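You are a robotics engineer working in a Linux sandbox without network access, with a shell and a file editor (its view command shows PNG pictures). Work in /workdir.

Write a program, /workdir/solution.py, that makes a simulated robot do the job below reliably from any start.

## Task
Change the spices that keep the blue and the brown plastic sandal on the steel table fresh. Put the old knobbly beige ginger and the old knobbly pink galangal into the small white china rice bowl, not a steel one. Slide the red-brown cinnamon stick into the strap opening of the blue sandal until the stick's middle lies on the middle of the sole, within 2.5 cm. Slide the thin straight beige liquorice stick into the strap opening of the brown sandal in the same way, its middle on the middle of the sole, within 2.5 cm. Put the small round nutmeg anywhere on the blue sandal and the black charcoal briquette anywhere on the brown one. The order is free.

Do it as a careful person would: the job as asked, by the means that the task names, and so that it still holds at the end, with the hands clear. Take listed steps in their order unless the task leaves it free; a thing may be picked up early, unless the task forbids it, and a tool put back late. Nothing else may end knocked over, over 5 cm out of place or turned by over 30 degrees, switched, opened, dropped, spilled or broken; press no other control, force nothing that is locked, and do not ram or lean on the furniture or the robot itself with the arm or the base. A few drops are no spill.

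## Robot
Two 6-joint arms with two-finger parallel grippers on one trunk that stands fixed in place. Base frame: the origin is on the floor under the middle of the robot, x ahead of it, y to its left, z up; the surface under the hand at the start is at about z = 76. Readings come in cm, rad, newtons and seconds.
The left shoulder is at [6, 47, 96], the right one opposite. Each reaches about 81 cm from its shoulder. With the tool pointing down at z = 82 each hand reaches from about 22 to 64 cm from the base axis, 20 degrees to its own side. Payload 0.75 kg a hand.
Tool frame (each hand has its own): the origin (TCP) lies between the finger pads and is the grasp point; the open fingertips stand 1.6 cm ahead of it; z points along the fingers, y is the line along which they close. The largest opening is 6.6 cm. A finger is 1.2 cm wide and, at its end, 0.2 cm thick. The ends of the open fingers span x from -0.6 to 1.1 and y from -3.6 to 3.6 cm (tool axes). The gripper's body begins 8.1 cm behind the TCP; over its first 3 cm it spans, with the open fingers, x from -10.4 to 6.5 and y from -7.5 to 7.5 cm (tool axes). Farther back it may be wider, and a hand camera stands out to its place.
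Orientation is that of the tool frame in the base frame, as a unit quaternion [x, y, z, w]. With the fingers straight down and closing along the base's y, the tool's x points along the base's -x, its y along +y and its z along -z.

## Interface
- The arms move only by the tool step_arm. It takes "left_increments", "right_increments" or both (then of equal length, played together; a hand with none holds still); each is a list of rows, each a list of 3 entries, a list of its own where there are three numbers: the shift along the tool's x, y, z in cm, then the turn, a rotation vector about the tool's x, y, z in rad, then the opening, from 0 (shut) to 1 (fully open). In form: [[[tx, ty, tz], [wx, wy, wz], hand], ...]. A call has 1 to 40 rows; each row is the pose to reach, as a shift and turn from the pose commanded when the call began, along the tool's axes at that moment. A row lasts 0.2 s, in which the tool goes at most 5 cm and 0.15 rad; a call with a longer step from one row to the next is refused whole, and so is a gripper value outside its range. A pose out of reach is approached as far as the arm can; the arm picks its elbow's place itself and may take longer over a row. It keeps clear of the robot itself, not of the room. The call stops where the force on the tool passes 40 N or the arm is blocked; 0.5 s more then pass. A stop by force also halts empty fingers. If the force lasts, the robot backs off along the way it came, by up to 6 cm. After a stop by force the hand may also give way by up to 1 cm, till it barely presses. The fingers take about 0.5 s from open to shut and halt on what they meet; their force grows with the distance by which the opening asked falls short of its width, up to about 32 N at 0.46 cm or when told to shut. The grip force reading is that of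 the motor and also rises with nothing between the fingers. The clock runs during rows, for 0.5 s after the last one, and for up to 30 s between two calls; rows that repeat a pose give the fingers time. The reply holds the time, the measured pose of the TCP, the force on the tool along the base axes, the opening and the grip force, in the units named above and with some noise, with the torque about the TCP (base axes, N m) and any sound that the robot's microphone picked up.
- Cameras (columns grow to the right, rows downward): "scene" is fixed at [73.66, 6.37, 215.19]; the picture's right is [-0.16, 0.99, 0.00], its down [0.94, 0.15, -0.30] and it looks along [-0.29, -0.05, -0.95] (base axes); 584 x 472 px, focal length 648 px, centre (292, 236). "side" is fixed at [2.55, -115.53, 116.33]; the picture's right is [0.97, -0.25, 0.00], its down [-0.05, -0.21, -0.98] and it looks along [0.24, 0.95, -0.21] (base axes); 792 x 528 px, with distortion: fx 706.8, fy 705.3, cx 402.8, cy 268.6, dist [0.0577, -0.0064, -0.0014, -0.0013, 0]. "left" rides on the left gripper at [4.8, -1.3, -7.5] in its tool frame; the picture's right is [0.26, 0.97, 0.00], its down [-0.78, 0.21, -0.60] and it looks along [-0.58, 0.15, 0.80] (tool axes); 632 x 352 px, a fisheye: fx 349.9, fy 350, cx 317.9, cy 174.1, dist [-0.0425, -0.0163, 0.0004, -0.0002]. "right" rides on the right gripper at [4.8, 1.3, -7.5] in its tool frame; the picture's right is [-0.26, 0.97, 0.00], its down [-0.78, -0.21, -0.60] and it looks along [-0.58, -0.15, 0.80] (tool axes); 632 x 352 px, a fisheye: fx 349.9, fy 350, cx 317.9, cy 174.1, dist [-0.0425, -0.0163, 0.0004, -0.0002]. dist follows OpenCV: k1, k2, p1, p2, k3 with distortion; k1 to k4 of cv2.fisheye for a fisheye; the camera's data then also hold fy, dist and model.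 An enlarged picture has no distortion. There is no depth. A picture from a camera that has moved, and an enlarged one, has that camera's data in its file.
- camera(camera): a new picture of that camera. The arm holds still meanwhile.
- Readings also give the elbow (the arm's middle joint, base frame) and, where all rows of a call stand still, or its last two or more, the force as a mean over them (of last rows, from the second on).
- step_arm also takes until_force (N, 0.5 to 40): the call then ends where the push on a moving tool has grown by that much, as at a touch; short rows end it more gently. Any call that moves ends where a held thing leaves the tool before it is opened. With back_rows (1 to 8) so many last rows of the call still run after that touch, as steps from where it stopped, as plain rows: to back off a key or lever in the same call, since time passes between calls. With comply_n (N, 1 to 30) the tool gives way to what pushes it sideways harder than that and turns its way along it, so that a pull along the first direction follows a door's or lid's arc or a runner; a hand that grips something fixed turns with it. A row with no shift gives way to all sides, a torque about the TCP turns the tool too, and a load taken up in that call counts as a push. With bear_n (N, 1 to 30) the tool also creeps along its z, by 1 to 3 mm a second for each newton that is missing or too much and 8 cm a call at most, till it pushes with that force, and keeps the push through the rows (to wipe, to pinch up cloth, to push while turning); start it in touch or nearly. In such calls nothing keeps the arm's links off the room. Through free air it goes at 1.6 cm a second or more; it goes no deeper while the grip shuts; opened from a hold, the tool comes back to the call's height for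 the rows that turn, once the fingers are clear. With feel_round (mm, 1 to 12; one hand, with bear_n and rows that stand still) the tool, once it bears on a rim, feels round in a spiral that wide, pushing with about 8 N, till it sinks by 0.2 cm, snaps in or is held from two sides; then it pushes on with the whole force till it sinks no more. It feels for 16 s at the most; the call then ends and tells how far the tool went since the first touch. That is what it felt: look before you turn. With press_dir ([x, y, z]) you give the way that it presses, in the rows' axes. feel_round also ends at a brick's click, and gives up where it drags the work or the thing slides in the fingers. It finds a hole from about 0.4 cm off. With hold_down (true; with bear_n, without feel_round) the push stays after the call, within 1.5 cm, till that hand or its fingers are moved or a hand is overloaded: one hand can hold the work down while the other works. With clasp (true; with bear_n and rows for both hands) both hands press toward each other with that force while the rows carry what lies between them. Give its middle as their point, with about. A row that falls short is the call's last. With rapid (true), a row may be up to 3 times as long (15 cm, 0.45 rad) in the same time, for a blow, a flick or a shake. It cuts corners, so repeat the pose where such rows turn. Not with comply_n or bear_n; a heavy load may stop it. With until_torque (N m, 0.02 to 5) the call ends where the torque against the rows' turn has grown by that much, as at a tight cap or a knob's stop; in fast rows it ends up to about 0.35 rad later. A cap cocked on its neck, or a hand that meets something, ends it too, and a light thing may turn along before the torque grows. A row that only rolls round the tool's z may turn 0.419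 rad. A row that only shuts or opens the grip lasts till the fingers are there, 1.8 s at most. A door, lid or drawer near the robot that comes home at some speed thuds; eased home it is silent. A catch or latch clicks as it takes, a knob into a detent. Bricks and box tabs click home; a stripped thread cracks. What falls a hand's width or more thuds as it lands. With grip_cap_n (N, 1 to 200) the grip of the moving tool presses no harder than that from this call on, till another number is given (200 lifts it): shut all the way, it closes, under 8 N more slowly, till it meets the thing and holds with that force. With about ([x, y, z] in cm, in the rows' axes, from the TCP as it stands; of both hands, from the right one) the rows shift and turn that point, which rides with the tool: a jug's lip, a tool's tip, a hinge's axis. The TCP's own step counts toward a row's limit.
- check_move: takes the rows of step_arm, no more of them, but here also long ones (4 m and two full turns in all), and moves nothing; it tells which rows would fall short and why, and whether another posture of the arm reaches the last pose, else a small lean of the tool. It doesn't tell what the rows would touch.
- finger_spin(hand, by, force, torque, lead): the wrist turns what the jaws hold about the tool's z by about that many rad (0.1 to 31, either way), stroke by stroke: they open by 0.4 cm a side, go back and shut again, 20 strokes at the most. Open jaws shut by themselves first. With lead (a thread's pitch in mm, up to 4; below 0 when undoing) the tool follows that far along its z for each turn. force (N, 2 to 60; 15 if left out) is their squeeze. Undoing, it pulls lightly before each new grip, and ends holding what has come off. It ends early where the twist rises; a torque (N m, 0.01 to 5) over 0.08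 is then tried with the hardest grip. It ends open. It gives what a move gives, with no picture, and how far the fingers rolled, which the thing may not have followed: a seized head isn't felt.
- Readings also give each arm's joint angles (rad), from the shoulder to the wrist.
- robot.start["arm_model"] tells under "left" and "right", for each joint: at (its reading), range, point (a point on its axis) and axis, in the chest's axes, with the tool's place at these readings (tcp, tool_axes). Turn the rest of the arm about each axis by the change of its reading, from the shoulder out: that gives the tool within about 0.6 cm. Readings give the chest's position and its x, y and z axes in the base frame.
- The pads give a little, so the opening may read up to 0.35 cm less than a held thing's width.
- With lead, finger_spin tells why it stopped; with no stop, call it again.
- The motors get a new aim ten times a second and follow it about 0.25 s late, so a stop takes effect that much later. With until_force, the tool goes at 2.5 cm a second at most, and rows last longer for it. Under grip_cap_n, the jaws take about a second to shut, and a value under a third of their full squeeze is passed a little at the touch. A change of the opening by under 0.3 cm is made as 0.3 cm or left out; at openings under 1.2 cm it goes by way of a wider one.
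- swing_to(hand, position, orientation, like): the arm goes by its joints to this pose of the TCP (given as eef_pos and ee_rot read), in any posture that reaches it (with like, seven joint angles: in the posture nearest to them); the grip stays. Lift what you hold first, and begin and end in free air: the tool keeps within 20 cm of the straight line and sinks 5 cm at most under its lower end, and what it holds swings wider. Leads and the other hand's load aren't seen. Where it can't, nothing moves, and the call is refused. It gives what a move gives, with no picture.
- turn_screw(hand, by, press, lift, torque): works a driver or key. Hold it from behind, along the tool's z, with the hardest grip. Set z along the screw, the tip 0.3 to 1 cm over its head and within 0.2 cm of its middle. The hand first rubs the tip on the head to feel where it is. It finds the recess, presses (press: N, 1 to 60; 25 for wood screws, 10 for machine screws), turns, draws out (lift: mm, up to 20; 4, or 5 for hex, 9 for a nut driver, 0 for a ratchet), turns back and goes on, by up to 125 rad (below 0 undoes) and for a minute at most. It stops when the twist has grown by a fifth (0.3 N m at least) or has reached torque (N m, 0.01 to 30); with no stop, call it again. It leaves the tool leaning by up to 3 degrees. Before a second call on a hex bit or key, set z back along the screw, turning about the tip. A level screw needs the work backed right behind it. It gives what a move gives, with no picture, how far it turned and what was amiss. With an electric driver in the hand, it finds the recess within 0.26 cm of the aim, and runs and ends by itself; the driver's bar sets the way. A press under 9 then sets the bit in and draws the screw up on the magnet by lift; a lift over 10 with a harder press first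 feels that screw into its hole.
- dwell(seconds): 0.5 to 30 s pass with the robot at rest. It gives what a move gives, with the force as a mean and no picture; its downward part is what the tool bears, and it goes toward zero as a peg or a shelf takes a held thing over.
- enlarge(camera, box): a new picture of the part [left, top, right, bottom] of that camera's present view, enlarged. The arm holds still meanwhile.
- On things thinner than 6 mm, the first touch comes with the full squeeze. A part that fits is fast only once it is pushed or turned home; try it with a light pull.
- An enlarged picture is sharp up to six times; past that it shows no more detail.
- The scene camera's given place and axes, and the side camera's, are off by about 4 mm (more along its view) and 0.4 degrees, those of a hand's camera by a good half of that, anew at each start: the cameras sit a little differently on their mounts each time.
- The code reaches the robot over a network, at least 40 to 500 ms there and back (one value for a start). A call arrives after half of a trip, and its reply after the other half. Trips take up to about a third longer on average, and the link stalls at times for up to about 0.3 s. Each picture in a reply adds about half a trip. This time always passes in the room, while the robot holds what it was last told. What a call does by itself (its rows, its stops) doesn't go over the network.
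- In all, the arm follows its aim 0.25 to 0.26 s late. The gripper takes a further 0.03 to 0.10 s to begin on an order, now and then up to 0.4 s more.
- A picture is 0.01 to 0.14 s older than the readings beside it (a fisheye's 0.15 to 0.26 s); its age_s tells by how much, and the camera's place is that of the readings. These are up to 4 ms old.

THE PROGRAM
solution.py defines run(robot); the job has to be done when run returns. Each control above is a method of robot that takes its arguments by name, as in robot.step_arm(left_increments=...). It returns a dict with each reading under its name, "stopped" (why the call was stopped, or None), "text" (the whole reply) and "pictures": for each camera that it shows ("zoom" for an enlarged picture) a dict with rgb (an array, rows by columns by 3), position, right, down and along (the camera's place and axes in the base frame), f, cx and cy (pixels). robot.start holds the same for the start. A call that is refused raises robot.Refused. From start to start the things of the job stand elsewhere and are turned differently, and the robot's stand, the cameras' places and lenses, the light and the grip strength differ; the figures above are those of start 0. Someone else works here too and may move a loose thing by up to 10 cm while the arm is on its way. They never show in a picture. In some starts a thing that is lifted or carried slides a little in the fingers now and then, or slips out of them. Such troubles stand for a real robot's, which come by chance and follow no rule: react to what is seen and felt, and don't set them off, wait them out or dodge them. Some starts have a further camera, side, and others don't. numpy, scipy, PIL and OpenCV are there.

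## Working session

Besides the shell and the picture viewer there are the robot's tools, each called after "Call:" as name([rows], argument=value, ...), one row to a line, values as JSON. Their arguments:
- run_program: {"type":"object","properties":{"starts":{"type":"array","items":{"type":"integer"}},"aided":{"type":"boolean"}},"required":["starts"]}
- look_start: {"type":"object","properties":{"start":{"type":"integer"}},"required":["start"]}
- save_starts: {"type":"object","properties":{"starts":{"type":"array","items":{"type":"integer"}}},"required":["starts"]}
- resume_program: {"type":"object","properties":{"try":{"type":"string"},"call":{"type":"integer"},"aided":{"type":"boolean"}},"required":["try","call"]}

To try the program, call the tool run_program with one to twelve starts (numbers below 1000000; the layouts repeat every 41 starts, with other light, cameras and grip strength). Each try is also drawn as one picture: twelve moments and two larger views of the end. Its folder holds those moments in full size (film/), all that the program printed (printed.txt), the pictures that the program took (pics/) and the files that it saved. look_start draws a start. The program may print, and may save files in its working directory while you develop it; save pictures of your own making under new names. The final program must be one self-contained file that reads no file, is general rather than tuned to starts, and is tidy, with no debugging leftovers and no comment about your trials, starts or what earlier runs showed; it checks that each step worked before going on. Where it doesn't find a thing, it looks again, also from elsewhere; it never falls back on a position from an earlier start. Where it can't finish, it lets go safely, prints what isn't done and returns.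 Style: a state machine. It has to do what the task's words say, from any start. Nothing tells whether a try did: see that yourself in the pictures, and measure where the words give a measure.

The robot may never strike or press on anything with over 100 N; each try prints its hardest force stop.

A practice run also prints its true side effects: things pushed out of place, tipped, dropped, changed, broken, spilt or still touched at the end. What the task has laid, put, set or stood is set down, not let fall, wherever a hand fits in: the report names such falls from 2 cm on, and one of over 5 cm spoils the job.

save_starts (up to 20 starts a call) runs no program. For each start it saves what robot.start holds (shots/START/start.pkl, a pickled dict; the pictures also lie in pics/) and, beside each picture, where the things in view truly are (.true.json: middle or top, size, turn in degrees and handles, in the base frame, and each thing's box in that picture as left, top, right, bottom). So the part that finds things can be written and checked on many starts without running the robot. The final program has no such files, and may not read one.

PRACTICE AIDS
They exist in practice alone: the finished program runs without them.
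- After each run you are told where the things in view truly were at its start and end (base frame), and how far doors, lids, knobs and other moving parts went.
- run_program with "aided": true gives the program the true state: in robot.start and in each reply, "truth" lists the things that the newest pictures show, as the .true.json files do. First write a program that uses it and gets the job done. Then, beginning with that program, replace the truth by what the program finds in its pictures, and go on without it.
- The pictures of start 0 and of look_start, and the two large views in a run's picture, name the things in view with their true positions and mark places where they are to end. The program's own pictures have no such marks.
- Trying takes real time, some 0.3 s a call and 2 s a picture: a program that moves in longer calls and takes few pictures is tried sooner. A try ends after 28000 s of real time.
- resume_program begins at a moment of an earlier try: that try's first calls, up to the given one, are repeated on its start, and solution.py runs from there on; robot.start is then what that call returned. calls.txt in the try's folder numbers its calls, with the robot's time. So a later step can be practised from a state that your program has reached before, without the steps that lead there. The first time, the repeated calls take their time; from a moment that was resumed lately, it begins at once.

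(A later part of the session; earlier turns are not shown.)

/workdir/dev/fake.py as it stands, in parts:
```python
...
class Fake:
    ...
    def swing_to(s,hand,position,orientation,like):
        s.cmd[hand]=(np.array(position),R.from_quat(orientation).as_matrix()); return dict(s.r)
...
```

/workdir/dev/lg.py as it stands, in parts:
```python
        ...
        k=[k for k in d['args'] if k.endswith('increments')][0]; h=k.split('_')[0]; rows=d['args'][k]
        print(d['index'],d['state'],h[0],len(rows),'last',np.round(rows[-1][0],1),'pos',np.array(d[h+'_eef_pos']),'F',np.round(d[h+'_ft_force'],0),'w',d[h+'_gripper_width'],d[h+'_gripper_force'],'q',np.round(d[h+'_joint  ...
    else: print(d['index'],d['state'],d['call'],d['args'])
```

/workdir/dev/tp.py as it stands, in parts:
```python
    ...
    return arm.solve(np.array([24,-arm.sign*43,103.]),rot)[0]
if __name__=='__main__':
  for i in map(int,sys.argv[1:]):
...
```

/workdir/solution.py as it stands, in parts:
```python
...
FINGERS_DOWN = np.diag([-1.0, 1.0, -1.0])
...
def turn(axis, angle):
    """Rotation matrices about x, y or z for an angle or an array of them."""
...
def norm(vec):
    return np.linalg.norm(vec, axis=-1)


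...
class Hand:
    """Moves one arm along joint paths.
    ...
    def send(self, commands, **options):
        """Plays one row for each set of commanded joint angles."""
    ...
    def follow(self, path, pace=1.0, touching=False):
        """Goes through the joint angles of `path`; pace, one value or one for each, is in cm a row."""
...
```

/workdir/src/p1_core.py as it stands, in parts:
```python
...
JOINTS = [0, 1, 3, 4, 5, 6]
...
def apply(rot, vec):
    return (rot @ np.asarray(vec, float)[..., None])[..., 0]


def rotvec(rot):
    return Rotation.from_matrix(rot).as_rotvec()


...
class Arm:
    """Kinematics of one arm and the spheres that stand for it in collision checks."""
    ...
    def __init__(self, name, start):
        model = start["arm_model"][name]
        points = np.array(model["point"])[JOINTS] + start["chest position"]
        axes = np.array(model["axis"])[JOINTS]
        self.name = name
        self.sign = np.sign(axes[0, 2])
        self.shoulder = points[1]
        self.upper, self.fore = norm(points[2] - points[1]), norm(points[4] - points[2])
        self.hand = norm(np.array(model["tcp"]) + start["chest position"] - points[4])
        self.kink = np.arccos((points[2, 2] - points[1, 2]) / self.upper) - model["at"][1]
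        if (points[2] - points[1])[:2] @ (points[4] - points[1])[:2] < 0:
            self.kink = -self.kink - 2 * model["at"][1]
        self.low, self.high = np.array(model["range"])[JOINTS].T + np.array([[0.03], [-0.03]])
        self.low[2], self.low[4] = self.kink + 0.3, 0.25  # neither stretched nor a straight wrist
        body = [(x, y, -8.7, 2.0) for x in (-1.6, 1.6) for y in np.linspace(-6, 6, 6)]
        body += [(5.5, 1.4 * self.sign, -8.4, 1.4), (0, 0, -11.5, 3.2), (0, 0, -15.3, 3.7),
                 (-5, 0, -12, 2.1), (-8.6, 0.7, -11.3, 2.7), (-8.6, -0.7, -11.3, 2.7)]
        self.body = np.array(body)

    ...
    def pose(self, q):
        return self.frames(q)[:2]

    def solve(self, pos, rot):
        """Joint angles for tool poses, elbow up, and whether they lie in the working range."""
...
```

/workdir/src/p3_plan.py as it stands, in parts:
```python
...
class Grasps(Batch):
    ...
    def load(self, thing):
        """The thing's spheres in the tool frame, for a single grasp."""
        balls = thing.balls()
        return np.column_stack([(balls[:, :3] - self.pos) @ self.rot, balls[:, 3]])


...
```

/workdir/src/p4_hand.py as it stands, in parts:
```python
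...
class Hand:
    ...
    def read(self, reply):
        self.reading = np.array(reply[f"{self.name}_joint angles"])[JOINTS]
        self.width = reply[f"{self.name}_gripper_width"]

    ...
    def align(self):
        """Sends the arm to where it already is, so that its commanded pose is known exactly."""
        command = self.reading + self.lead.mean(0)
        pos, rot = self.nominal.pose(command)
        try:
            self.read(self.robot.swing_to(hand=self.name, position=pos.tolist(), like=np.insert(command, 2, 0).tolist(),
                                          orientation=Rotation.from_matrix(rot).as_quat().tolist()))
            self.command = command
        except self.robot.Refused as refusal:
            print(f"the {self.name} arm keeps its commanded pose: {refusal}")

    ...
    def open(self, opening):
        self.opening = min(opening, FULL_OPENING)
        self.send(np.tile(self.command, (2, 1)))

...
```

Call:
run_program(starts=[3,4,5,7,8,10,13,20], aided=true)

```text
start 3: the program ran to its end; ended at 849 s after 326 calls; force stops 7, the hardest at 40 N; side effects: none; picture: runs/006_start3/film.png
truly, at the start (base frame, cm): ginger piece middle [49.0, -13.0, 78.8], turned -180.0 degrees; green-flowered rice bowl middle [41.4, 23.6, 78.8], turned 55.0 degrees; galangal piece middle [54.3, 3.0, 78.9], turned -1.0 degrees; cinnamon piece middle [46.9, -22.4, 76.5], turned -180.0 degrees; plastic sandal middle [56.3, -13.0, 79.0], turned 0.0 degrees; liquorice piece middle [37.4, -4.9, 76.5], turned -180.0 degrees; plastic sandal middle [47.0, 2.8, 79.0], turned 179.0 degrees; nutmeg middle [34.7, -25.4, 76.9], turned 37.0 degrees; charcoal briquette middle [57.8, 15.2, 80.5], turned -154.0 degrees; ice shaver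 spiked plate middle [63.4, -39.0, 106.5], turned to 0.0 degrees (shut 0.0, open 360.0); ice shaver clamp middle [63.4, -39.0, 119.4], slid to 0.0 (shut 0.0, open 8.5); sugar cane press wheel middle [66.4, 20.1, 103.4], turned to 0.0 degrees (shut 0.0, open 360.0)
truly, at the end (base frame, cm): ginger piece middle [43.0, 33.3, 79.6], turned -106.0 degrees; green-flowered rice bowl middle [41.3, 33.4, 78.8], turned 55.0 degrees; galangal piece middle [41.3, 33.0, 77.6], turned -162.0 degrees; cinnamon piece middle [55.7, -13.9, 78.3], turned 177.0 degrees; plastic sandal middle [56.1, -13.4, 79.0], turned 2.0 degrees; liquorice piece middle [47.3, 3.6, 78.3], turned -2.0 degrees; plastic sandal middle [47.1, 3.3, 79.0], turned 180.0 degrees; nutmeg middle [47.9, -13.9, 78.7], turned 7.0 degrees; charcoal briquette middle [55.4, 3.5, 82.3], turned 166.0 degrees; ice shaver spiked plate middle [63.4, -39.0, 106.5], turned to 0.0 degrees (shut 0.0, open 360.0); glass mug middle [56.6, 33.0, 82.2], turned -180.0 degrees; sugar cane press upper roller middle [66.4, 33.0, 105.5], turned to 0.0 degrees (shut 0.0, open 360.0); sugar cane press lower roller middle [66.4, 33.0, 96.8], turned to -0.0 degrees (shut 0.0, open 360.0); green-flowered soup bowl middle [61.9, -39.0, 81.1], turned 90.0 degrees
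truly, parts that move: ice shaver spiked plate turns from 0 (shut) to 360 (open) degrees: 0 at the start, 0 to 0 on the way, 0 at the end; ice shaver clamp slides from 0 (shut) to 85 (open) mm: 0 at the start, 0 to 0 on the way, 0 at the end; sugar cane press wheel turns from 0 (shut) to 360 (open) degrees: 0 at the start, 0 to 0 on the way, 0 at the end; sugar cane press upper roller turns from 0 (shut) to 360 (open) degrees: 0 at the start, 0 to 0 on the way, 0 at the end; sugar cane press lower roller turns from 0 (shut) to 360 (open) degrees: -0 at the start, -0 to -0 on the way, -0 at the end; ice shaver wheel turns from 0 (shut) to 360 (open) degrees: 0 at the start, 0 to 0 on the way, 0 at the end
grasp interrupted: stopped in row 20 (left hand): the force on the tool passed its limit at 40 N (the readings are from after the stop); the commanded pose is now the measured one
place interrupted: stopped in row 5 (left hand): the arm was blocked (hand on something outside); the commanded pose is now the measured one
grasp interrupted: stopped in row 17 (left hand): the force on the tool passed its limit at 40 N (the readings are from after the stop); the commanded pose is now the measured one
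place interrupted: stopped in row 12 (right hand): the force on the tool passed its limit at 40 N (the readings are from after the stop); the commanded pose is now the measured one
withdraw interrupted: stopped in row 4 (right hand): the force on the tool passed its limit at 40 N (the readings are from after the stop); the commanded pose is now the measured one
withdraw interrupted: stopped in row 8 (right hand): the force on the tool passed its limit at 40 N (the readings are from after the stop); the commanded pose is now the measured one
withdraw interrupted: stopped in row 3 (right hand): the force on the tool passed its limit at 40 N (the readings are from after the stop); the commanded pose is now the measured one
withdraw interrupted: stopped in row 12 (left hand): the force on the tool passed its limit at 40 N (the readings are from after the stop); the commanded pose is now the measured one
all six things are in place

start 4: the program ran to its end; ended at 489 s after 201 calls; force stops 0; side effects: none; picture: runs/006_start4/film.png
truly, at the start (base frame, cm): ginger piece middle [58.6, -10.6, 78.8], turned 7.0 degrees; green-flowered rice bowl middle [37.3, 38.0, 78.8], turned 105.0 degrees; galangal piece middle [54.6, 9.8, 78.9], turned -163.0 degrees; cinnamon piece middle [39.4, -26.2, 76.5], turned -180.0 degrees; plastic sandal middle [51.4, -11.4, 79.0], turned -173.0 degrees; liquorice piece middle [33.2, 15.3, 76.5], turned 180.0 degrees; plastic sandal middle [61.4, 12.3, 79.0], turned 17.0 degrees; nutmeg middle [30.0, -14.6, 76.9], turned -115.0 degrees; charcoal briquette middle [53.8, 24.4, 80.5], turned -95.0 degrees; sugar cane press wheel middle [61.4, 30.0, 103.4], turned to 0.0 degrees (shut 0.0, open 360.0); ice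 shaver spiked plate middle [58.4, -29.0, 106.5], turned to 0.0 degrees (shut 0.0, open 360.0); sugar cane press lower roller middle [61.4, 43.0, 96.8], turned to -0.0 degrees (shut 0.0, open 360.0); glass mug middle [51.6, 43.0, 82.2], turned -180.0 degrees; sugar cane press upper roller middle [61.4, 43.0, 105.5], turned to 0.0 degrees (shut 0.0, open 360.0); ice shaver clamp middle [58.4, -29.0, 119.4], slid to 0.0 (shut 0.0, open 8.5); green-flowered soup bowl middle [56.9, -29.0, 81.1], turned 90.0 degrees
truly, at the end (base frame, cm): ginger piece middle [38.9, 38.5, 79.4], turned -90.0 degrees; green-flowered rice bowl middle [37.3, 38.0, 78.8], turned 105.0 degrees; galangal piece middle [37.6, 37.8, 77.6], turned -111.0 degrees; cinnamon piece middle [51.9, -11.6, 78.3], turned 11.0 degrees; plastic sandal middle [51.3, -11.5, 79.0], turned -174.0 degrees; liquorice piece middle [61.1, 12.5, 78.3], turned 20.0 degrees; plastic sandal middle [61.1, 12.8, 79.0], turned 18.0 degrees; nutmeg middle [59.6, -11.0, 78.7], turned -1.0 degrees; charcoal briquette middle [52.8, 10.5, 82.3], turned -164.0 degrees; glass mug middle [51.6, 43.0, 82.2], turned -180.0 degrees; ice shaver wheel middle [58.4, -42.4, 116.0], turned to 0.0 degrees (shut 0.0, open 360.0); ice shaver spiked plate middle [58.4, -29.0, 106.5], turned to 0.0 degrees (shut 0.0, open 360.0); sugar cane press upper roller middle [61.4, 43.0, 105.5], turned to 0.0 degrees (shut 0.0, open 360.0); sugar cane press lower roller middle [61.4, 43.0, 96.8], turned to -0.0 degrees (shut 0.0, open 360.0); coconut half middle [49.4, -57.0, 78.5], turned 90.0 degrees; sugar cane press wheel middle [61.4, 30.0, 103.4], turned to 0.0 degrees (shut 0.0, open 360.0)
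truly, parts that move: sugar cane press wheel turns from 0 (shut) to 360 (open) degrees: 0 at the start, 0 to 0 on the way, 0 at the end; ice shaver spiked plate turns from 0 (shut) to 360 (open) degrees: 0 at the start, 0 to 0 on the way, 0 at the end; sugar cane press lower roller turns from 0 (shut) to 360 (open) degrees: -0 at the start, -0 to -0 on the way, -0 at the end; sugar cane press upper roller turns from 0 (shut) to 360 (open) degrees: 0 at the start, 0 to 0 on the way, 0 at the end; ice shaver clamp slides from 0 (shut) to 85 (open) mm: 0 at the start, 0 to 0 on the way, 0 at the end; ice shaver wheel turns from 0 (shut) to 360 (open) degrees: 0 at the start, 0 to 0 on the way, 0 at the end
all six things are in place

start 5: the program ran to its end; ended at 714 s after 334 calls; force stops 0; side effects: none; picture: runs/006_start5/film.png
truly, at the start (base frame, cm): ginger piece middle [44.9, -4.7, 78.8], turned 166.0 degrees; green-flowered rice bowl middle [33.3, 38.7, 78.8], turned 101.0 degrees; galangal piece middle [58.8, 25.4, 78.9], turned 106.0 degrees; cinnamon piece middle [37.5, -26.3, 76.5], turned -180.0 degrees; plastic sandal middle [51.9, -6.5, 79.0], turned -14.0 degrees; liquorice piece middle [31.4, 9.2, 76.5], turned -180.0 degrees; plastic sandal middle [61.1, 18.5, 79.0], turned -74.0 degrees; nutmeg middle [27.6, -8.4, 76.9], turned 79.0 degrees; charcoal briquette middle [33.7, 26.5, 80.5], turned -148.0 degrees; sugar cane press wheel middle [61.4, 30.1, 103.4], turned to 0.0 degrees (shut 0.0, open 360.0); sugar cane press upper roller middle [61.4, 43.0, 105.5], turned to 0.0 degrees (shut 0.0, open 360.0); sugar cane press lower roller middle [61.4, 43.0, 96.8], turned to -0.0 degrees (shut 0.0, open 360.0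); ice shaver spiked plate middle [58.4, -29.0, 106.5], turned to 0.0 degrees (shut 0.0, open 360.0); glass mug middle [51.6, 43.0, 82.2], turned -180.0 degrees; ice shaver clamp middle [58.4, -29.0, 119.4], slid to 0.0 (shut 0.0, open 8.5); green-flowered soup bowl middle [56.9, -29.0, 81.1], turned 90.0 degrees
truly, at the end (base frame, cm): ginger piece middle [33.0, 38.3, 78.3], turned -106.0 degrees; green-flowered rice bowl middle [33.3, 38.7, 78.8], turned 101.0 degrees; galangal piece middle [63.9, 28.3, 77.1], turned 82.0 degrees; cinnamon piece middle [51.9, -6.5, 78.3], turned 166.0 degrees; plastic sandal middle [51.9, -6.6, 79.0], turned -14.0 degrees; liquorice piece middle [61.4, 13.7, 78.2], turned -72.0 degrees; plastic sandal middle [61.7, 13.5, 79.0], turned -68.0 degrees; nutmeg middle [43.7, -4.6, 78.7], turned 0.0 degrees; charcoal briquette middle [59.3, 20.2, 82.3], turned -147.0 degrees; glass mug middle [51.6, 43.0, 82.2], turned -180.0 degrees; ice shaver wheel middle [58.4, -42.4, 116.0], turned to 0.0 degrees (shut 0.0, open 360.0); sugar cane press upper roller middle [61.4, 43.0, 105.5], turned to 0.0 degrees (shut 0.0, open 360.0); ice shaver spiked plate middle [58.4, -29.0, 106.5], turned to 0.0 degrees (shut 0.0, open 360.0); sugar cane press lower roller middle [61.4, 43.0, 96.8], turned to -0.0 degrees (shut 0.0, open 360.0); coconut half middle [49.4, -57.0, 78.5], turned 90.0 degrees; sugar cane press wheel middle [61.4, 30.1, 103.4], turned to 0.0 degrees (shut 0.0, open 360.0)
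truly, parts that move: sugar cane press wheel turns from 0 (shut) to 360 (open) degrees: 0 at the start, 0 to 0 on the way, 0 at the end; sugar cane press upper roller turns from 0 (shut) to 360 (open) degrees: 0 at the start, 0 to 0 on the way, 0 at the end; sugar cane press lower roller turns from 0 (shut) to 360 (open) degrees: -0 at the start, -0 to -0 on the way, -0 at the end; ice shaver spiked plate turns from 0 (shut) to 360 (open) degrees: 0 at the start, 0 to 0 on the way, 0 at the end; ice shaver clamp slides from 0 (shut) to 85 (open) mm: 0 at the start, 0 to 0 on the way, 0 at the end; ice shaver wheel turns from 0 (shut) to 360 (open) degrees: 0 at the start, 0 to 0 on the way, 0 at the end
not done: galangal

start 7: the program ran to its end; ended at 523 s after 239 calls; force stops 1, the hardest at 47 N; side effects: none; picture: runs/006_start7/film.png
truly, at the start (base frame, cm): ginger piece middle [44.0, -13.0, 78.8], turned 180.0 degrees; green-flowered rice bowl middle [37.3, 33.0, 78.8], turned -152.0 degrees; galangal piece middle [44.0, 3.7, 78.9], turned 180.0 degrees; cinnamon piece middle [37.1, -34.6, 76.5], turned -180.0 degrees; plastic sandal middle [51.3, -13.0, 79.0], turned 0.0 degrees; liquorice piece middle [32.9, -9.7, 76.5], turned 180.0 degrees; plastic sandal middle [51.3, 4.0, 79.0], turned 0.0 degrees; nutmeg middle [37.6, -3.7, 76.9], turned 165.0 degrees; charcoal briquette middle [54.2, 14.9, 80.5], turned 49.0 degrees; ice shaver spiked plate middle [58.4, -39.0, 106.5], turned to 0.0 degrees (shut 0.0, open 360.0); sugar cane press wheel middle [61.4, 20.0, 103.4], turned to 0.0 degrees (shut 0.0, open 360.0); ice shaver clamp middle [58.4, -39.0, 119.4], slid to 0.0 (shut 0.0, open 8.5); sugar cane press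 upper roller middle [61.4, 33.0, 105.5], turned to 0.0 degrees (shut 0.0, open 360.0); green-flowered soup bowl middle [56.9, -39.0, 81.1], turned 90.0 degrees; sugar cane press lower roller middle [61.4, 33.0, 96.8], turned to -0.0 degrees (shut 0.0, open 360.0); glass mug middle [51.6, 33.0, 82.2], turned -180.0 degrees
truly, at the end (base frame, cm): ginger piece middle [35.3, 34.2, 79.5], turned -115.0 degrees; green-flowered rice bowl middle [37.0, 33.1, 78.8], turned -154.0 degrees; galangal piece middle [37.3, 33.5, 77.8], turned -155.0 degrees; cinnamon piece middle [50.7, -12.9, 78.3], turned 180.0 degrees; plastic sandal middle [50.7, -13.2, 79.0], turned 0.0 degrees; liquorice piece middle [51.4, 4.1, 78.3], turned 179.0 degrees; plastic sandal middle [51.1, 3.8, 79.0], turned 1.0 degrees; nutmeg middle [41.9, -12.6, 78.7], turned -10.0 degrees; charcoal briquette middle [42.5, 4.3, 82.3], turned 4.0 degrees; ice shaver spiked plate middle [58.4, -39.0, 106.5], turned to 0.0 degrees (shut 0.0, open 360.0); glass mug middle [51.6, 33.0, 82.2], turned -180.0 degrees; ice shaver wheel middle [58.4, -52.4, 116.0], turned to 0.0 degrees (shut 0.0, open 360.0); ice shaver clamp middle [58.4, -39.0, 119.4], slid to 0.0 (shut 0.0, open 8.5); sugar cane press upper roller middle [61.4, 33.0, 105.5], turned to 0.0 degrees (shut 0.0, open 360.0); sugar cane press lower roller middle [61.4, 33.0, 96.8], turned to -0.0 degrees (shut 0.0, open 360.0); green-flowered soup bowl middle [56.9, -39.0, 81.1], turned 90.0 degrees
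truly, parts that move: ice shaver spiked plate turns from 0 (shut) to 360 (open) degrees: 0 at the start, 0 to 0 on the way, 0 at the end; sugar cane press wheel turns from 0 (shut) to 360 (open) degrees: 0 at the start, 0 to 0 on the way, 0 at the end; ice shaver clamp slides from 0 (shut) to 85 (open) mm: 0 at the start, 0 to 0 on the way, 0 at the end; sugar cane press upper roller turns from 0 (shut) to 360 (open) degrees: 0 at the start, 0 to 0 on the way, 0 at the end; sugar cane press lower roller turns from 0 (shut) to 360 (open) degrees: -0 at the start, -0 to -0 on the way, -0 at the end; ice shaver wheel turns from 0 (shut) to 360 (open) degrees: 0 at the start, 0 to 0 on the way, 0 at the end
grasp interrupted: stopped in row 4 (right hand): the force on the tool passed its limit at 47 N (the readings are from after the stop); the commanded pose is now the measured one
all six things are in place

start 8: the program ran to its end; ended at 457 s after 218 calls; force stops 0; side effects: none; picture: runs/006_start8/film.png
truly, at the start (base frame, cm): ginger piece middle [49.3, -30.5, 78.8], turned -162.0 degrees; green-flowered rice bowl middle [36.0, 9.2, 78.8], turned -85.0 degrees; galangal piece middle [45.7, -7.1, 78.9], turned -180.0 degrees; cinnamon piece middle [39.6, -46.8, 76.5], turned -180.0 degrees; plastic sandal middle [56.2, -28.3, 79.0], turned 18.0 degrees; liquorice piece middle [40.6, -16.0, 76.5], turned 180.0 degrees; plastic sandal middle [53.0, -6.7, 79.0], turned 0.0 degrees; nutmeg middle [33.6, -24.6, 76.9], turned 30.0 degrees; charcoal briquette middle [52.0, 3.0, 80.5], turned 109.0 degrees; ice shaver spiked plate middle [63.4, -49.0, 106.5], turned to 0.0 degrees (shut 0.0, open 360.0); sugar cane press wheel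 middle [66.4, 10.0, 103.4], turned to 0.0 degrees (shut 0.0, open 360.0); ice shaver clamp middle [63.4, -49.0, 119.4], slid to 0.0 (shut 0.0, open 8.5); glass mug middle [56.6, 23.0, 82.2], turned -180.0 degrees; sugar cane press lower roller middle [66.4, 23.0, 96.8], turned to -0.0 degrees (shut 0.0, open 360.0); sugar cane press upper roller middle [66.4, 23.0, 105.5], turned to 0.0 degrees (shut 0.0, open 360.0); green-flowered soup bowl middle [61.9, -49.0, 81.1], turned 90.0 degrees
truly, at the end (base frame, cm): ginger piece middle [34.3, 9.0, 79.4], turned 80.0 degrees; green-flowered rice bowl middle [36.0, 9.2, 78.8], turned -85.0 degrees; galangal piece middle [35.8, 9.5, 77.7], turned 57.0 degrees; cinnamon piece middle [56.2, -28.1, 78.3], turned -161.0 degrees; plastic sandal middle [56.2, -28.5, 79.0], turned 18.0 degrees; liquorice piece middle [52.8, -6.4, 78.3], turned -1.0 degrees; plastic sandal middle [53.0, -6.7, 79.0], turned 1.0 degrees; nutmeg middle [48.2, -30.9, 78.7], turned -3.0 degrees; charcoal briquette middle [43.9, -6.5, 82.3], turned 18.0 degrees; ice shaver spiked plate middle [63.4, -49.0, 106.5], turned to 0.0 degrees (shut 0.0, open 360.0); ice shaver clamp middle [63.4, -49.0, 119.4], slid to 0.0 (shut 0.0, open 8.5); green-flowered soup bowl middle [61.9, -49.0, 81.1], turned 90.0 degrees
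truly, parts that move: ice shaver spiked plate turns from 0 (shut) to 360 (open) degrees: 0 at the start, 0 to 0 on the way, 0 at the end; sugar cane press wheel turns from 0 (shut) to 360 (open) degrees: 0 at the start, 0 to 0 on the way, 0 at the end; ice shaver clamp slides from 0 (shut) to 85 (open) mm: 0 at the start, 0 to 0 on the way, 0 at the end; sugar cane press lower roller turns from 0 (shut) to 360 (open) degrees: -0 at the start, -0 to -0 on the way, -0 at the end; sugar cane press upper roller turns from 0 (shut) to 360 (open) degrees: 0 at the start, 0 to 0 on the way, 0 at the end; ice shaver wheel turns from 0 (shut) to 360 (open) degrees: 0 at the start, 0 to 0 on the way, 0 at the end
all six things are in place

start 10: the program ran to its end; ended at 676 s after 299 calls; force stops 4, the hardest at 48 N; side effects: none; picture: runs/006_start10/film.png
truly, at the start (base frame, cm): ginger piece middle [52.3, -8.4, 78.8], turned -171.0 degrees; green-flowered rice bowl middle [37.0, 27.9, 78.8], turned 97.0 degrees; galangal piece middle [57.2, 8.9, 78.9], turned -116.0 degrees; cinnamon piece middle [36.5, -20.6, 76.5], turned -180.0 degrees; plastic sandal middle [59.4, -7.3, 79.0], turned 9.0 degrees; liquorice piece middle [29.8, -4.4, 76.5], turned 180.0 degrees; plastic sandal middle [60.1, 15.5, 79.0], turned 64.0 degrees; nutmeg middle [28.3, -9.0, 76.9], turned -138.0 degrees; charcoal briquette middle [40.8, 13.1, 80.5], turned -169.0 degrees; ice shaver spiked plate middle [58.4, -29.0, 106.5], turned to 0.0 degrees (shut 0.0, open 360.0); green-flowered soup bowl middle [56.9, -29.0, 81.1], turned 90.0 degrees; ice shaver clamp middle [58.4, -29.0, 119.4], slid to 0.0 (shut 0.0, open 8.5); sugar cane press wheel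 middle [61.4, 30.0, 103.4], turned to 0.0 degrees (shut 0.0, open 360.0); ice shaver wheel middle [58.4, -42.4, 116.0], turned to 0.0 degrees (shut 0.0, open 360.0); sugar cane press upper roller middle [61.4, 43.0, 105.5], turned to 0.0 degrees (shut 0.0, open 360.0); sugar cane press lower roller middle [61.4, 43.0, 96.8], turned to -0.0 degrees (shut 0.0, open 360.0)
truly, at the end (base frame, cm): ginger piece middle [35.1, 27.9, 79.4], turned -87.0 degrees; green-flowered rice bowl middle [37.0, 27.9, 78.8], turned 98.0 degrees; galangal piece middle [37.0, 28.2, 77.7], turned 23.0 degrees; cinnamon piece middle [36.5, -20.7, 76.5], turned -179.0 degrees; plastic sandal middle [59.4, -7.3, 79.0], turned 9.0 degrees; liquorice piece middle [60.4, 16.8, 78.2], turned 68.0 degrees; plastic sandal middle [60.0, 15.6, 79.0], turned 64.0 degrees; nutmeg middle [50.9, -8.7, 78.7], turned -15.0 degrees; charcoal briquette middle [55.9, 8.4, 82.3], turned -45.0 degrees; glass mug middle [51.6, 43.0, 82.2], turned -180.0 degrees; ice shaver wheel middle [58.4, -42.4, 116.0], turned to 0.0 degrees (shut 0.0, open 360.0); ice shaver spiked plate middle [58.4, -29.0, 106.5], turned to 0.0 degrees (shut 0.0, open 360.0); sugar cane press lower roller middle [61.4, 43.0, 96.8], turned to -0.0 degrees (shut 0.0, open 360.0); coconut half middle [49.4, -57.0, 78.5], turned 90.0 degrees; sugar cane press wheel middle [61.4, 30.0, 103.4], turned to 0.0 degrees (shut 0.0, open 360.0); ice shaver clamp middle [58.4, -29.0, 119.4], slid to 0.0 (shut 0.0, open 8.5)
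truly, parts that move: ice shaver spiked plate turns from 0 (shut) to 360 (open) degrees: 0 at the start, 0 to 0 on the way, 0 at the end; ice shaver clamp slides from 0 (shut) to 85 (open) mm: 0 at the start, 0 to 0 on the way, 0 at the end; sugar cane press wheel turns from 0 (shut) to 360 (open) degrees: 0 at the start, 0 to 0 on the way, 0 at the end; ice shaver wheel turns from 0 (shut) to 360 (open) degrees: 0 at the start, 0 to 0 on the way, 0 at the end; sugar cane press upper roller turns from 0 (shut) to 360 (open) degrees: 0 at the start, 0 to 0 on the way, 0 at the end; sugar cane press lower roller turns from 0 (shut) to 360 (open) degrees: -0 at the start, -0 to -0 on the way, -0 at the end
grasp interrupted: stopped in row 9 (left hand): the force on the tool passed its limit at 40 N (the readings are from after the stop); the commanded pose is now the measured one
carry interrupted: stopped in row 20 (left hand): the force on the tool passed its limit at 40 N (the readings are from after the stop); the commanded pose is now the measured one
withdraw interrupted: stopped in row 8 (left hand): the force on the tool passed its limit at 40 N (the readings are from after the stop); the commanded pose is now the measured one
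grasp interrupted: stopped in row 1 (right hand): the force on the tool passed its limit at 48 N (the readings are from after the stop); the commanded pose is now the measured one
not done: cinnamon

start 13: the program ran to its end; ended at 680 s after 293 calls; force stops 4, the hardest at 47 N; side effects: none; picture: runs/006_start13/film.png
truly, at the start (base frame, cm): ginger piece middle [44.0, -3.0, 78.8], turned 180.0 degrees; green-flowered rice bowl middle [34.4, 36.2, 78.8], turned -144.0 degrees; galangal piece middle [65.9, 11.9, 78.9], turned -59.0 degrees; cinnamon piece middle [37.5, -29.0, 76.5], turned -180.0 degrees; plastic sandal middle [51.3, -3.0, 79.0], turned 0.0 degrees; liquorice piece middle [29.5, 0.5, 76.5], turned 180.0 degrees; plastic sandal middle [61.9, 17.9, 79.0], turned 121.0 degrees; nutmeg middle [34.6, -19.7, 76.9], turned -43.0 degrees; charcoal briquette middle [40.8, 17.1, 80.5], turned -161.0 degrees; ice shaver spiked plate middle [58.4, -29.0, 106.5], turned to 0.0 degrees (shut 0.0, open 360.0); sugar cane press wheel middle [61.4, 30.0, 103.4], turned to 0.0 degrees (shut 0.0, open 360.0); green-flowered soup bowl middle [56.9, -29.0, 81.1], turned 90.0 degrees; ice shaver clamp middle [58.4, -29.0, 119.4], slid to 0.0 (shut 0.0, open 8.5); sugar cane press upper roller middle [61.4, 43.0, 105.5], turned to 0.0 degrees (shut 0.0, open 360.0); sugar cane press lower roller middle [61.4, 43.0, 96.8], turned to -0.0 degrees (shut 0.0, open 360.0); glass mug middle [51.6, 43.0, 82.2], turned -180.0 degrees
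truly, at the end (base frame, cm): ginger piece middle [36.1, 36.7, 78.9], turned -91.0 degrees; green-flowered rice bowl middle [34.4, 36.2, 78.8], turned -144.0 degrees; galangal piece middle [33.9, 36.0, 78.0], turned 79.0 degrees; cinnamon piece middle [50.6, -3.1, 78.3], turned 175.0 degrees; plastic sandal middle [50.4, -3.7, 79.0], turned 0.0 degrees; liquorice piece middle [62.7, 16.3, 78.3], turned 128.0 degrees; plastic sandal middle [62.0, 18.0, 79.0], turned 122.0 degrees; nutmeg middle [41.6, -3.5, 78.7], turned -177.0 degrees; charcoal briquette middle [66.8, 10.4, 82.3], turned 166.0 degrees; glass mug middle [51.6, 43.0, 82.2], turned -180.0 degrees; ice shaver wheel middle [58.4, -42.4, 116.0], turned to 0.0 degrees (shut 0.0, open 360.0); sugar cane press upper roller middle [61.4, 43.0, 105.5], turned to 0.0 degrees (shut 0.0, open 360.0); ice shaver spiked plate middle [58.4, -29.0, 106.5], turned to 0.0 degrees (shut 0.0, open 360.0); sugar cane press lower roller middle [61.4, 43.0, 96.8], turned to -0.0 degrees (shut 0.0, open 360.0); coconut half middle [49.4, -57.0, 78.5], turned 90.0 degrees; sugar cane press wheel middle [61.4, 30.0, 103.4], turned to 0.0 degrees (shut 0.0, open 360.0)
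truly, parts that move: ice shaver spiked plate turns from 0 (shut) to 360 (open) degrees: 0 at the start, 0 to 0 on the way, 0 at the end; sugar cane press wheel turns from 0 (shut) to 360 (open) degrees: 0 at the start, 0 to 0 on the way, 0 at the end; ice shaver clamp slides from 0 (shut) to 85 (open) mm: 0 at the start, 0 to 0 on the way, 0 at the end; sugar cane press upper roller turns from 0 (shut) to 360 (open) degrees: 0 at the start, 0 to 0 on the way, 0 at the end; sugar cane press lower roller turns from 0 (shut) to 360 (open) degrees: -0 at the start, -0 to -0 on the way, -0 at the end; ice shaver wheel turns from 0 (shut) to 360 (open) degrees: 0 at the start, 0 to 0 on the way, 0 at the end
grasp interrupted: stopped in row 4 (left hand): the held thing left the tool; the commanded pose is now the measured one
grasp interrupted: stopped in row 10 (left hand): the force on the tool passed its limit at 40 N (the readings are from after the stop); the commanded pose is now the measured one
withdraw interrupted: stopped in row 3 (left hand): the force on the tool passed its limit at 40 N (the readings are from after the stop); the commanded pose is now the measured one
grasp interrupted: stopped in row 4 (right hand): the force on the tool passed its limit at 46 N (the readings are from after the stop); the commanded pose is now the measured one
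grasp interrupted: stopped in row 2 (right hand): the force on the tool passed its limit at 47 N (the readings are from after the stop); the commanded pose is now the measured one
all six things are in place

start 20: the program ran to its end; ended at 415 s after 198 calls; force stops 11, the hardest at 40 N; side effects: none; picture: runs/006_start20/film.png
truly, at the start (base frame, cm): ginger piece middle [51.7, -20.0, 78.8], turned -171.0 degrees; green-flowered rice bowl middle [44.1, 14.3, 78.8], turned 152.0 degrees; galangal piece middle [52.5, -2.1, 78.9], turned 173.0 degrees; cinnamon piece middle [46.6, -38.8, 76.5], turned -180.0 degrees; plastic sandal middle [58.8, -18.9, 79.0], turned 9.0 degrees; liquorice piece middle [38.0, -10.0, 76.5], turned 180.0 degrees; plastic sandal middle [59.7, -2.6, 79.0], turned -7.0 degrees; nutmeg middle [36.0, -19.5, 76.9], turned 32.0 degrees; charcoal briquette middle [62.9, 8.8, 80.5], turned 58.0 degrees; sugar cane press wheel middle [66.4, 15.0, 103.4], turned to 0.0 degrees (shut 0.0, open 360.0); ice shaver spiked plate middle [63.4, -44.0, 106.5], turned to 0.0 degrees (shut 0.0, open 360.0); ice shaver clamp middle [63.4, -44.0, 119.4], slid to 0.0 (shut 0.0, open 8.5); glass mug middle [56.6, 28.0, 82.2], turned -180.0 degrees; sugar cane press lower roller middle [66.4, 28.0, 96.8], turned to -0.0 degrees (shut 0.0, open 360.0); sugar cane press upper roller middle [66.4, 28.0, 105.5], turned to 0.0 degrees (shut 0.0, open 360.0); ice shaver wheel middle [63.4, -57.4, 116.0], turned to 0.0 degrees (shut 0.0, open 360.0)
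truly, at the end (base frame, cm): ginger piece middle [44.9, 14.5, 79.7], turned -115.0 degrees; green-flowered rice bowl middle [44.1, 14.3, 78.8], turned 152.0 degrees; galangal piece middle [43.8, 14.0, 77.6], turned 151.0 degrees; cinnamon piece middle [58.4, -19.1, 78.3], turned -170.0 degrees; plastic sandal middle [58.4, -19.1, 79.0], turned 10.0 degrees; liquorice piece middle [59.6, -2.6, 78.3], turned 177.0 degrees; plastic sandal middle [59.7, -2.6, 79.0], turned -7.0 degrees; nutmeg middle [50.1, -20.5, 78.7], turned -1.0 degrees; charcoal briquette middle [51.8, -2.7, 82.3], turned 56.0 degrees; ice shaver spiked plate middle [63.4, -44.0, 106.5], turned to 0.0 degrees (shut 0.0, open 360.0); ice shaver clamp middle [63.4, -44.0, 119.4], slid to 0.0 (shut 0.0, open 8.5); glass mug middle [56.6, 28.0, 82.2], turned -180.0 degrees; ice shaver wheel middle [63.4, -57.4, 116.0], turned to 0.0 degrees (shut 0.0, open 360.0); green-flowered soup bowl middle [61.9, -44.0, 81.1], turned 90.0 degrees
truly, parts that move: sugar cane press wheel turns from 0 (shut) to 360 (open) degrees: 0 at the start, 0 to 0 on the way, 0 at the end; ice shaver spiked plate turns from 0 (shut) to 360 (open) degrees: 0 at the start, 0 to 0 on the way, 0 at the end; ice shaver clamp slides from 0 (shut) to 85 (open) mm: 0 at the start, 0 to 0 on the way, 0 at the end; sugar cane press lower roller turns from 0 (shut) to 360 (open) degrees: -0 at the start, -0 to -0 on the way, -0 at the end; sugar cane press upper roller turns from 0 (shut) to 360 (open) degrees: 0 at the start, 0 to 0 on the way, 0 at the end; ice shaver wheel turns from 0 (shut) to 360 (open) degrees: 0 at the start, 0 to 0 on the way, 0 at the end
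grasp interrupted: stopped in row 4 (left hand): the force on the tool passed its limit at 40 N (the readings are from after the stop); the commanded pose is now the measured one
withdraw interrupted: stopped in row 24 (left hand): the force on the tool passed its limit at 40 N (the readings are from after the stop); the commanded pose is now the measured one
withdraw interrupted: stopped in row 3 (left hand): the force on the tool passed its limit at 40 N (the readings are from after the stop); the commanded pose is now the measured one
withdraw interrupted: stopped in row 12 (left hand): the force on the tool passed its limit at 40 N (the readings are from after the stop); the commanded pose is now the measured one
withdraw interrupted: stopped in row 3 (left hand): the force on the tool passed its limit at 40 N (the readings are from after the stop); the commanded pose is now the measured one
withdraw interrupted: stopped in row 9 (left hand): the force on the tool passed its limit at 40 N (the readings are from after the stop); the commanded pose is now the measured one
withdraw interrupted: stopped in row 3 (left hand): the force on the tool passed its limit at 40 N (the readings are from after the stop); the commanded pose is now the measured one
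withdraw interrupted: stopped in row 3 (left hand): the force on the tool passed its limit at 40 N (the readings are from after the stop); the commanded pose is now the measured one
withdraw interrupted: stopped in row 20 (left hand): the force on the tool passed its limit at 40 N (the readings are from after the stop); the commanded pose is now the measured one
withdraw interrupted: stopped in row 7 (left hand): the force on the tool passed its limit at 40 N (the readings are from after the stop); the commanded pose is now the measured one
withdraw interrupted: stopped in row 12 (left hand): the force on the tool passed its limit at 40 N (the readings are from after the stop); the commanded pose is now the measured one
all six things are in place
```

```bash
cd /workdir && cat > /tmp/f.py <<'E'
import sys,pickle
exec(open('/workdir/src/p1_core.py').read())
np.set_printoptions(precision=2,suppress=True,linewidth=200)
def data(f,h):
    L=pickle.load(open(f,'rb')); a=Arm(h,L[0]); D=[]
    for d,n in zip(L[1:],L[2:]):
        if d['call']=='step_arm' and h+'_increments' in d['args'] and not d['stopped'] and d['state'] in('APPROACH','CARRY','WITHDRAW','CALIBRATE') and n['call']!='swing_to':
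            q=np.array(d[h+'_joint angles'])[JOINTS]; c=n['before'][h][0]
            D.append((q,c-q,np.array(d[h+'_ft_force']),np.array(d[h+'_moment'])))
    return a,L,[np.array(x) for x in zip(*D)]
def jac(a,q):
    p,R=a.pose(q); J=[]
    for j in range(6):
        p2,R2=a.pose(q+1e-5*np.eye(6)[j]); J.append(np.r_[(p2-p)/100,rotvec(R2@R.T)]/1e-5)
    return np.array(J).T
for st in (3,20,4):
  for h in('left','right'):
    a,L,(q,lead,F,M)=data(f'/workdir/runs/006_start{st}/log.pkl',h)
    tau=np.array([jac(a,x).T@np.r_[f,m] for x,f,m in zip(q,F,M)])
    o=[]
    for j in (1,2,4):
        A=np.c_[np.degrees(lead[:,j]),np.ones(len(q))]; c=np.linalg.lstsq(A,tau[:,j],rcond=None)[0]
        o.append('j%d K%.2f b%.2f res%.2f tau %s lead %s'%(j,c[0],-c[1]/c[0],(tau[:,j]-A@c).std(),np.percentile(tau[:,j],[5,95]),np.percentile(A[:,0],[5,95])))
    print(st,h[0],len(q),' | '.join(o))
a,L,(q,lead,F,M)=data('/workdir/runs/006_start3/log.pkl','left')
for x,l,f,m in zip(q,lead,F,M):
    if x[2]<0.85: print(x[[1,2]],np.degrees(l)[[1,2,4]],f,(jac(a,x).T@np.r_[f,m])[[1,2,4]])
E
python3 /tmp/f.py | head -24
```

```text
3 l 51 j1 K-0.97 b-1.13 res2.77 tau [-4.22  4.48] lead [-2.8   0.16] | j2 K-1.93 b-0.60 res4.26 tau [-5.88  6.99] lead [-1.38  0.57] | j4 K-1.82 b-0.19 res3.12 tau [-5.1   5.16] lead [-0.61  0.78]
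3 r 26 j1 K-1.73 b-1.27 res2.27 tau [-4.02  3.87] lead [-2.23 -0.06] | j2 K-2.42 b-0.56 res3.65 tau [-4.46  6.53] lead [-1.38  0.49] | j4 K-2.15 b-0.01 res2.67 tau [-3.04  5.51] lead [-0.45  0.68]
20 l 19 j1 K-0.95 b-0.74 res2.52 tau [-4.4   4.17] lead [-2.64  0.01] | j2 K-5.06 b-0.45 res2.43 tau [-5.76  6.47] lead [-1.49  0.51] | j4 K0.48 b-1.13 res3.24 tau [-3.76  5.17] lead [-0.65  0.53]
20 r 16 j1 K-1.30 b-1.44 res1.65 tau [-3.85  2.7 ] lead [-2.7   0.04] | j2 K-6.77 b-0.47 res1.87 tau [-4.61  4.6 ] lead [-0.99  0.15] | j4 K-1.97 b0.00 res1.98 tau [-3.17  3.36] lead [-0.46  0.55]
4 l 28 j1 K-1.06 b-0.87 res1.84 tau [-2.95  3.64] lead [-2.76  0.01] | j2 K-5.30 b-0.30 res2.52 tau [-4.62  5.31] lead [-0.91  0.51] | j4 K-4.42 b-0.15 res2.19 tau [-3.53  4.02] lead [-0.44  0.34]
4 r 19 j1 K-0.35 b-0.41 res2.73 tau [-3.87  3.36] lead [-2.88  0.12] | j2 K-4.86 b-0.21 res3.69 tau [-5.81  6.95] lead [-1.34  0.53] | j4 K-0.13 b5.31 res3.50 tau [-4.63  5.57] lead [-0.46  0.52]
[0.73 0.71] [-0.15 -0.14 -0.09] [ 1.1 -1.7  5.3] [-2.66 -1.72 -0.22]
[0.65 0.83] [-0.6  -1.   -0.03] [-15.8  18.   -8.7] [3.73 6.58 4.78]
[0.97 0.74] [-0.01 -0.42  0.07] [ 4.3 -6.8  5.4] [-3.93 -3.36 -1.46]
[0.97 0.73] [-1.36  0.05 -0.65] [-18.   20.1  -3.3] [4.59 6.92 5.04]
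[0.68 0.83] [-0.74 -1.13  1.  ] [ 13.6 -14.9   4.1] [-1.98 -4.95 -4.22]
[0.37 0.85] [-0.95 -1.27  0.79] [  9.2 -10.    2.9] [ 1.03 -2.   -2.78]
[0.81 0.68] [-1.24 -0.45 -0.21] [-11.4  21.7  -6.9] [4.62 6.86 5.4 ]
[0.97 0.83] [-0.38  0.01 -0.2 ] [ 3.9 -6.8  6. ] [-4.5  -3.77 -1.49]
[0.97 0.83] [-1.7  -1.05  0.1 ] [ 0.4 -0.5 -2.6] [1.96 1.15 0.43]
[0.96 0.83] [-2.28 -1.11  0.32] [ 0.6 -0.8 -5.4] [ 3.01  1.38 -0.14]
[0.96 0.83] [-2.88 -1.18  0.25] [  5.4 -11.3  -7.2] [ 3.02 -0.53 -1.82]
[0.79 0.83] [-1.89 -0.48  0.36] [  8.5 -17.3   1.7] [-1.69 -4.51 -3.75]
[0.49 0.73] [-0.99 -0.94 -0.02] [-14.7  13.3 -14.5] [4.7  6.58 4.53]
[0.81 0.64] [ 0.08 -0.69  0.39] [ 4.5 -3.9  6.8] [-3.78 -3.   -1.19]
[0.94 0.81] [-0.57  0.57 -0.53] [ 4.8 -4.3  6.3] [-4.3  -3.39 -1.19]
[0.94 0.82] [-2.12  0.51  0.  ] [ 15.9 -15.   -0.5] [-2.35 -5.34 -4.3 ]
[0.93 0.82] [-3.5   0.49 -0.56] [ 3.5 -2.5 -8.5] [ 4.38  1.48 -0.8 ]
[0.91 0.83] [-3.02  0.13 -0.32] [ 21.  -21.   -2.7] [-1.11 -5.93 -5.3 ]
```

```bash
cd /workdir && cat > /tmp/g.py <<'E'
import sys,pickle
exec(open('/workdir/src/p1_core.py').read())
np.set_printoptions(precision=2,suppress=True,linewidth=200)
def replay(L,h,H):
    a=Arm(h,L[0]); meas=lambda d:(np.array(d[h+'_eef_pos']),Rotation.from_quat(d[h+'_ee_rot']).as_matrix())
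    p,R=meas(L[0]); D=[]; ok=True
    for d in L[1:]:
        if d['call']=='swing_to' and d['args']['hand']==h:
            if H==0: p,R=np.array(d['args']['position']),Rotation.from_quat(d['args']['orientation']).as_matrix()
            if H==1: p,R=meas(d)
            ok=True
        if d['call']=='step_arm' and h+'_increments' in d['args']:
            s,w,_=d['args'][h+'_increments'][-1]; p,R=p+R@s,R@Rotation.from_rotvec(w).as_matrix()
            if d['stopped']: p,R=meas(d); ok=False
            elif ok and d['state'] in('APPROACH','CARRY','WITHDRAW','CALIBRATE'):
                q=np.array(d[h+'_joint angles'])[JOINTS]; D.append((q,a.solve(p,R)[0]-q,np.array(d[h+'_ft_force']),np.array(d[h+'_moment'])))
    return a,[np.array(x) for x in zip(*D)]
def jac(a,q):
    p,R=a.pose(q); J=[]
    for j in range(6):
        p2,R2=a.pose(q+1e-5*np.eye(6)[j]); J.append(np.r_[(p2-p)/100,rotvec(R2@R.T)]/1e-5)
    return np.array(J).T
if __name__=='__main__':
 for st in (4,8):
  L=pickle.load(open(f'/workdir/runs/006_start{st}/log.pkl','rb'))
  for h in('left','right'):
    for H in (0,1,2):
        a,(q,lead,F,M)=replay(L,h,H); lead=np.degrees(lead); Js=np.array([jac(a,x)[:3] for x in q])
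        def res(x):
            tau=(lead-x[6:12])*x[:6]
            return (np.linalg.solve(Js@np.swapaxes(Js,1,2)+x[12]**2*np.eye(3),apply(Js,tau)[...,None])[...,0]+F).ravel()
        r=least_squares(lambda x:np.r_[res(x),x[6:12],0.1*x[:6]],np.r_[2,2,2,1,1,1,0,-.5,0,0,0,0,0.05])
        print(st,h[0],H,'rms %.1f'%res(r.x).std(),'K',r.x[:6],'b',r.x[6:12],'lam %.3f'%r.x[12],'sh',np.percentile(lead[:,1],[5,95]),'el',np.percentile(lead[:,2],[5,95]))
E
python3 /tmp/g.py; python3 - <<'E'
import pickle,numpy as np
L=pickle.load(open('/workdir/runs/006_start4/log.pkl','rb'))
for a,d in list(zip(L,L[1:])):
    if d['call']=='swing_to' and d['index']<70: h=d['args']['hand']; print(d['index'],np.round(d['args']['position'],2),a.get(h+'_eef_pos'),d[h+'_eef_pos'],d['clock']-a['clock'],d['stopped'])
E
```

```text
4 l 0 rms 3.8 K [ 1.18  2.56 10.74  1.82 14.17  0.  ] b [-0.57 -1.24 -0.27  0.7  -0.2   0.  ] lam 0.210 sh [-2.76  0.08] el [-0.9   0.51]
4 l 1 rms 4.2 K [ 1.55  2.54 10.04  0.92 11.67 -0.  ] b [-0.41 -0.31 -0.09  1.49 -0.21  0.  ] lam -0.204 sh [-2.06  0.53] el [-0.74  0.72]
4 l 2 rms 5.6 K [ 1.17  2.03  3.73  1.79  6.06 -0.  ] b [-1.39 -1.2  -0.45  1.27 -0.46  0.  ] lam -0.101 sh [-1.82  1.33] el [-3.9   0.06]
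4 r 0 rms 5.8 K [ 1.53  2.02 10.3   0.98  8.94  1.  ] b [-0.15 -0.38 -0.4   0.13  0.13 -0.  ] lam 0.003 sh [-2.84  0.1 ] el [-1.33  0.5 ]
4 r 1 rms 6.1 K [1.66 2.45 9.05 1.4  8.92 1.  ] b [-0.25  1.49 -0.49  0.39  0.59  0.  ] lam -0.003 sh [-2.44  0.59] el [-0.81  1.64]
4 r 2 rms 6.3 K [1.57 2.94 8.06 1.45 9.   1.  ] b [-0.5   1.92 -0.83  0.58  1.12 -0.  ] lam -0.001 sh [-3.14  0.35] el [-0.83  2.12]
1 [ 37.47  18.46 100.6 ] [37.47, 18.45, 100.15] [37.46, 18.46, 100.11] 0.9 None
3 [ 34.34  -8.45 104.34] [34.38, -8.38, 103.82] [34.37, -8.39, 103.81] 0.9000000000000004 None
40 [ 24.14  43.05 103.45] [24.12, 43.03, 102.94] [24.13, 43.03, 102.97] 0.9000000000000057 None
64 [ 23.86 -43.   103.88] [23.79, -43.04, 103.52] [23.76, -43.05, 103.51] 0.9000000000000057 NoneTraceback (most recent call last):
  File "/tmp/g.py", line 28, in <module>
    a,(q,lead,F,M)=replay(L,h,H); lead=np.degrees(lead); Js=np.array([jac(a,x)[:3] for x in q])
      ^^^^^^^^^^^^
ValueError: not enough values to unpack (expected 4, got 0)
```

```bash
cd /workdir && cat > dev/e3.py <<'E'


def run(robot):
    np.set_printoptions(precision=2, suppress=True, linewidth=200)
    L, R = Hand(robot, 'left'), Hand(robot, 'right')
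    a = L.arm
    R.follow(R.arm.solve(np.array([24, -43, 103.]), turn(2, -1.05) @ FINGERS_DOWN)[0], 3)
    az = np.arctan2(-0.92, 0.4); rot = turn(2, az) @ turn(1, -0.45) @ FINGERS_DOWN
    line = np.array([a.solve(np.array([6 + r * np.cos(az), 47 + r * np.sin(az), 86]), rot)[0] for r in np.arange(55, 70, 0.02)])
    at = lambda b: line[np.argmin(np.abs(line[:, 2] - 0.196 - b))]
    L.follow([at(1.0) - (0, 0.25, 0, 0, 0, 0), at(1.0)], 3)
    last = {}
    plain = L.read
    def read(r): last.update(r); plain(r)
    L.read = read
    def swing(q):
        pos, r = a.pose(q)
        L.read(robot.swing_to(hand='left', position=pos.tolist(), like=np.insert(q, 2, 0).tolist(), orientation=Rotation.from_matrix(r).as_quat().tolist())); L.command = q
    d = lambda: np.degrees(L.command - L.reading)[[0, 1, 2, 4]]
    for s in (-1, 1):
        swing(L.reading + s * np.radians([4, 4, 4, 0, 4, 0])); print('swing', d(), end=' ')
        for k in range(2):
            L.send(np.array([L.command + s * np.radians([.4, .4, .4, 0, .4, 0])] * 3)); print(d(), end=' ')
        L.send(np.array([L.command] * 10)); print('wait', d())
    def play(qs):
        stops = []; i = 0
        while i < len(qs) and len(stops) < 4:
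            part = qs[i:i + 40]
            try:
                L.send(part); i += len(part)
            except Interrupted:
                stops.append(round(float(L.reading[2] - 0.196), 2)); i = int(np.argmin(norm(qs - L.reading))) + 1
        return stops
    def seg(p, q, rate): return np.linspace(p, q, int(np.abs(q - p).max() / rate) + 2)[1:]
    for rate in (0.008, 0.02, 0.05, 0.1):
        o = []
        for b0, b1 in ((0.9, 0.3), (0.3, 0.9)):
            try: L.send(seg(L.command, at(b0), 0.02))
            except Interrupted: o.append('pre')
            bs = np.linspace(b0, b1, int(0.6 / rate) + 1)[1:]
            o.append((play(np.array([at(b) for b in bs])), int(norm(np.array(last['left_ft_force']))), d()[1:3].round(2).tolist()))
        print('rate', rate, o)
        swing(at(0.9))
    for rate in (0.015, 0.04):
      for mid in (-0.6, -1.3):
        o = []; A, B = at(0.65), at(0.35); C = A.copy(); C[2] = B[2]
        swing(at(0.9)); play(seg(L.command, A, 0.01))
        for p, q, idle, m in ((A, C, 1, mid), (C, B, 2, 0), (B, C, 2, 0), (C, A, 1, mid)):
            qs = seg(p, q, rate); qs[:, idle] = L.reading[idle] + np.radians(m)
            hold = L.command.copy(); hold[idle] = qs[0, idle]
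            o.append((play(np.vstack([hold, hold, qs])), int(norm(np.array(last['left_ft_force'])))))
        print('turns', rate, mid, o)
E
cat src/p[1-4]*.py dev/e3.py > solution.py
```

```text
(no output)
```

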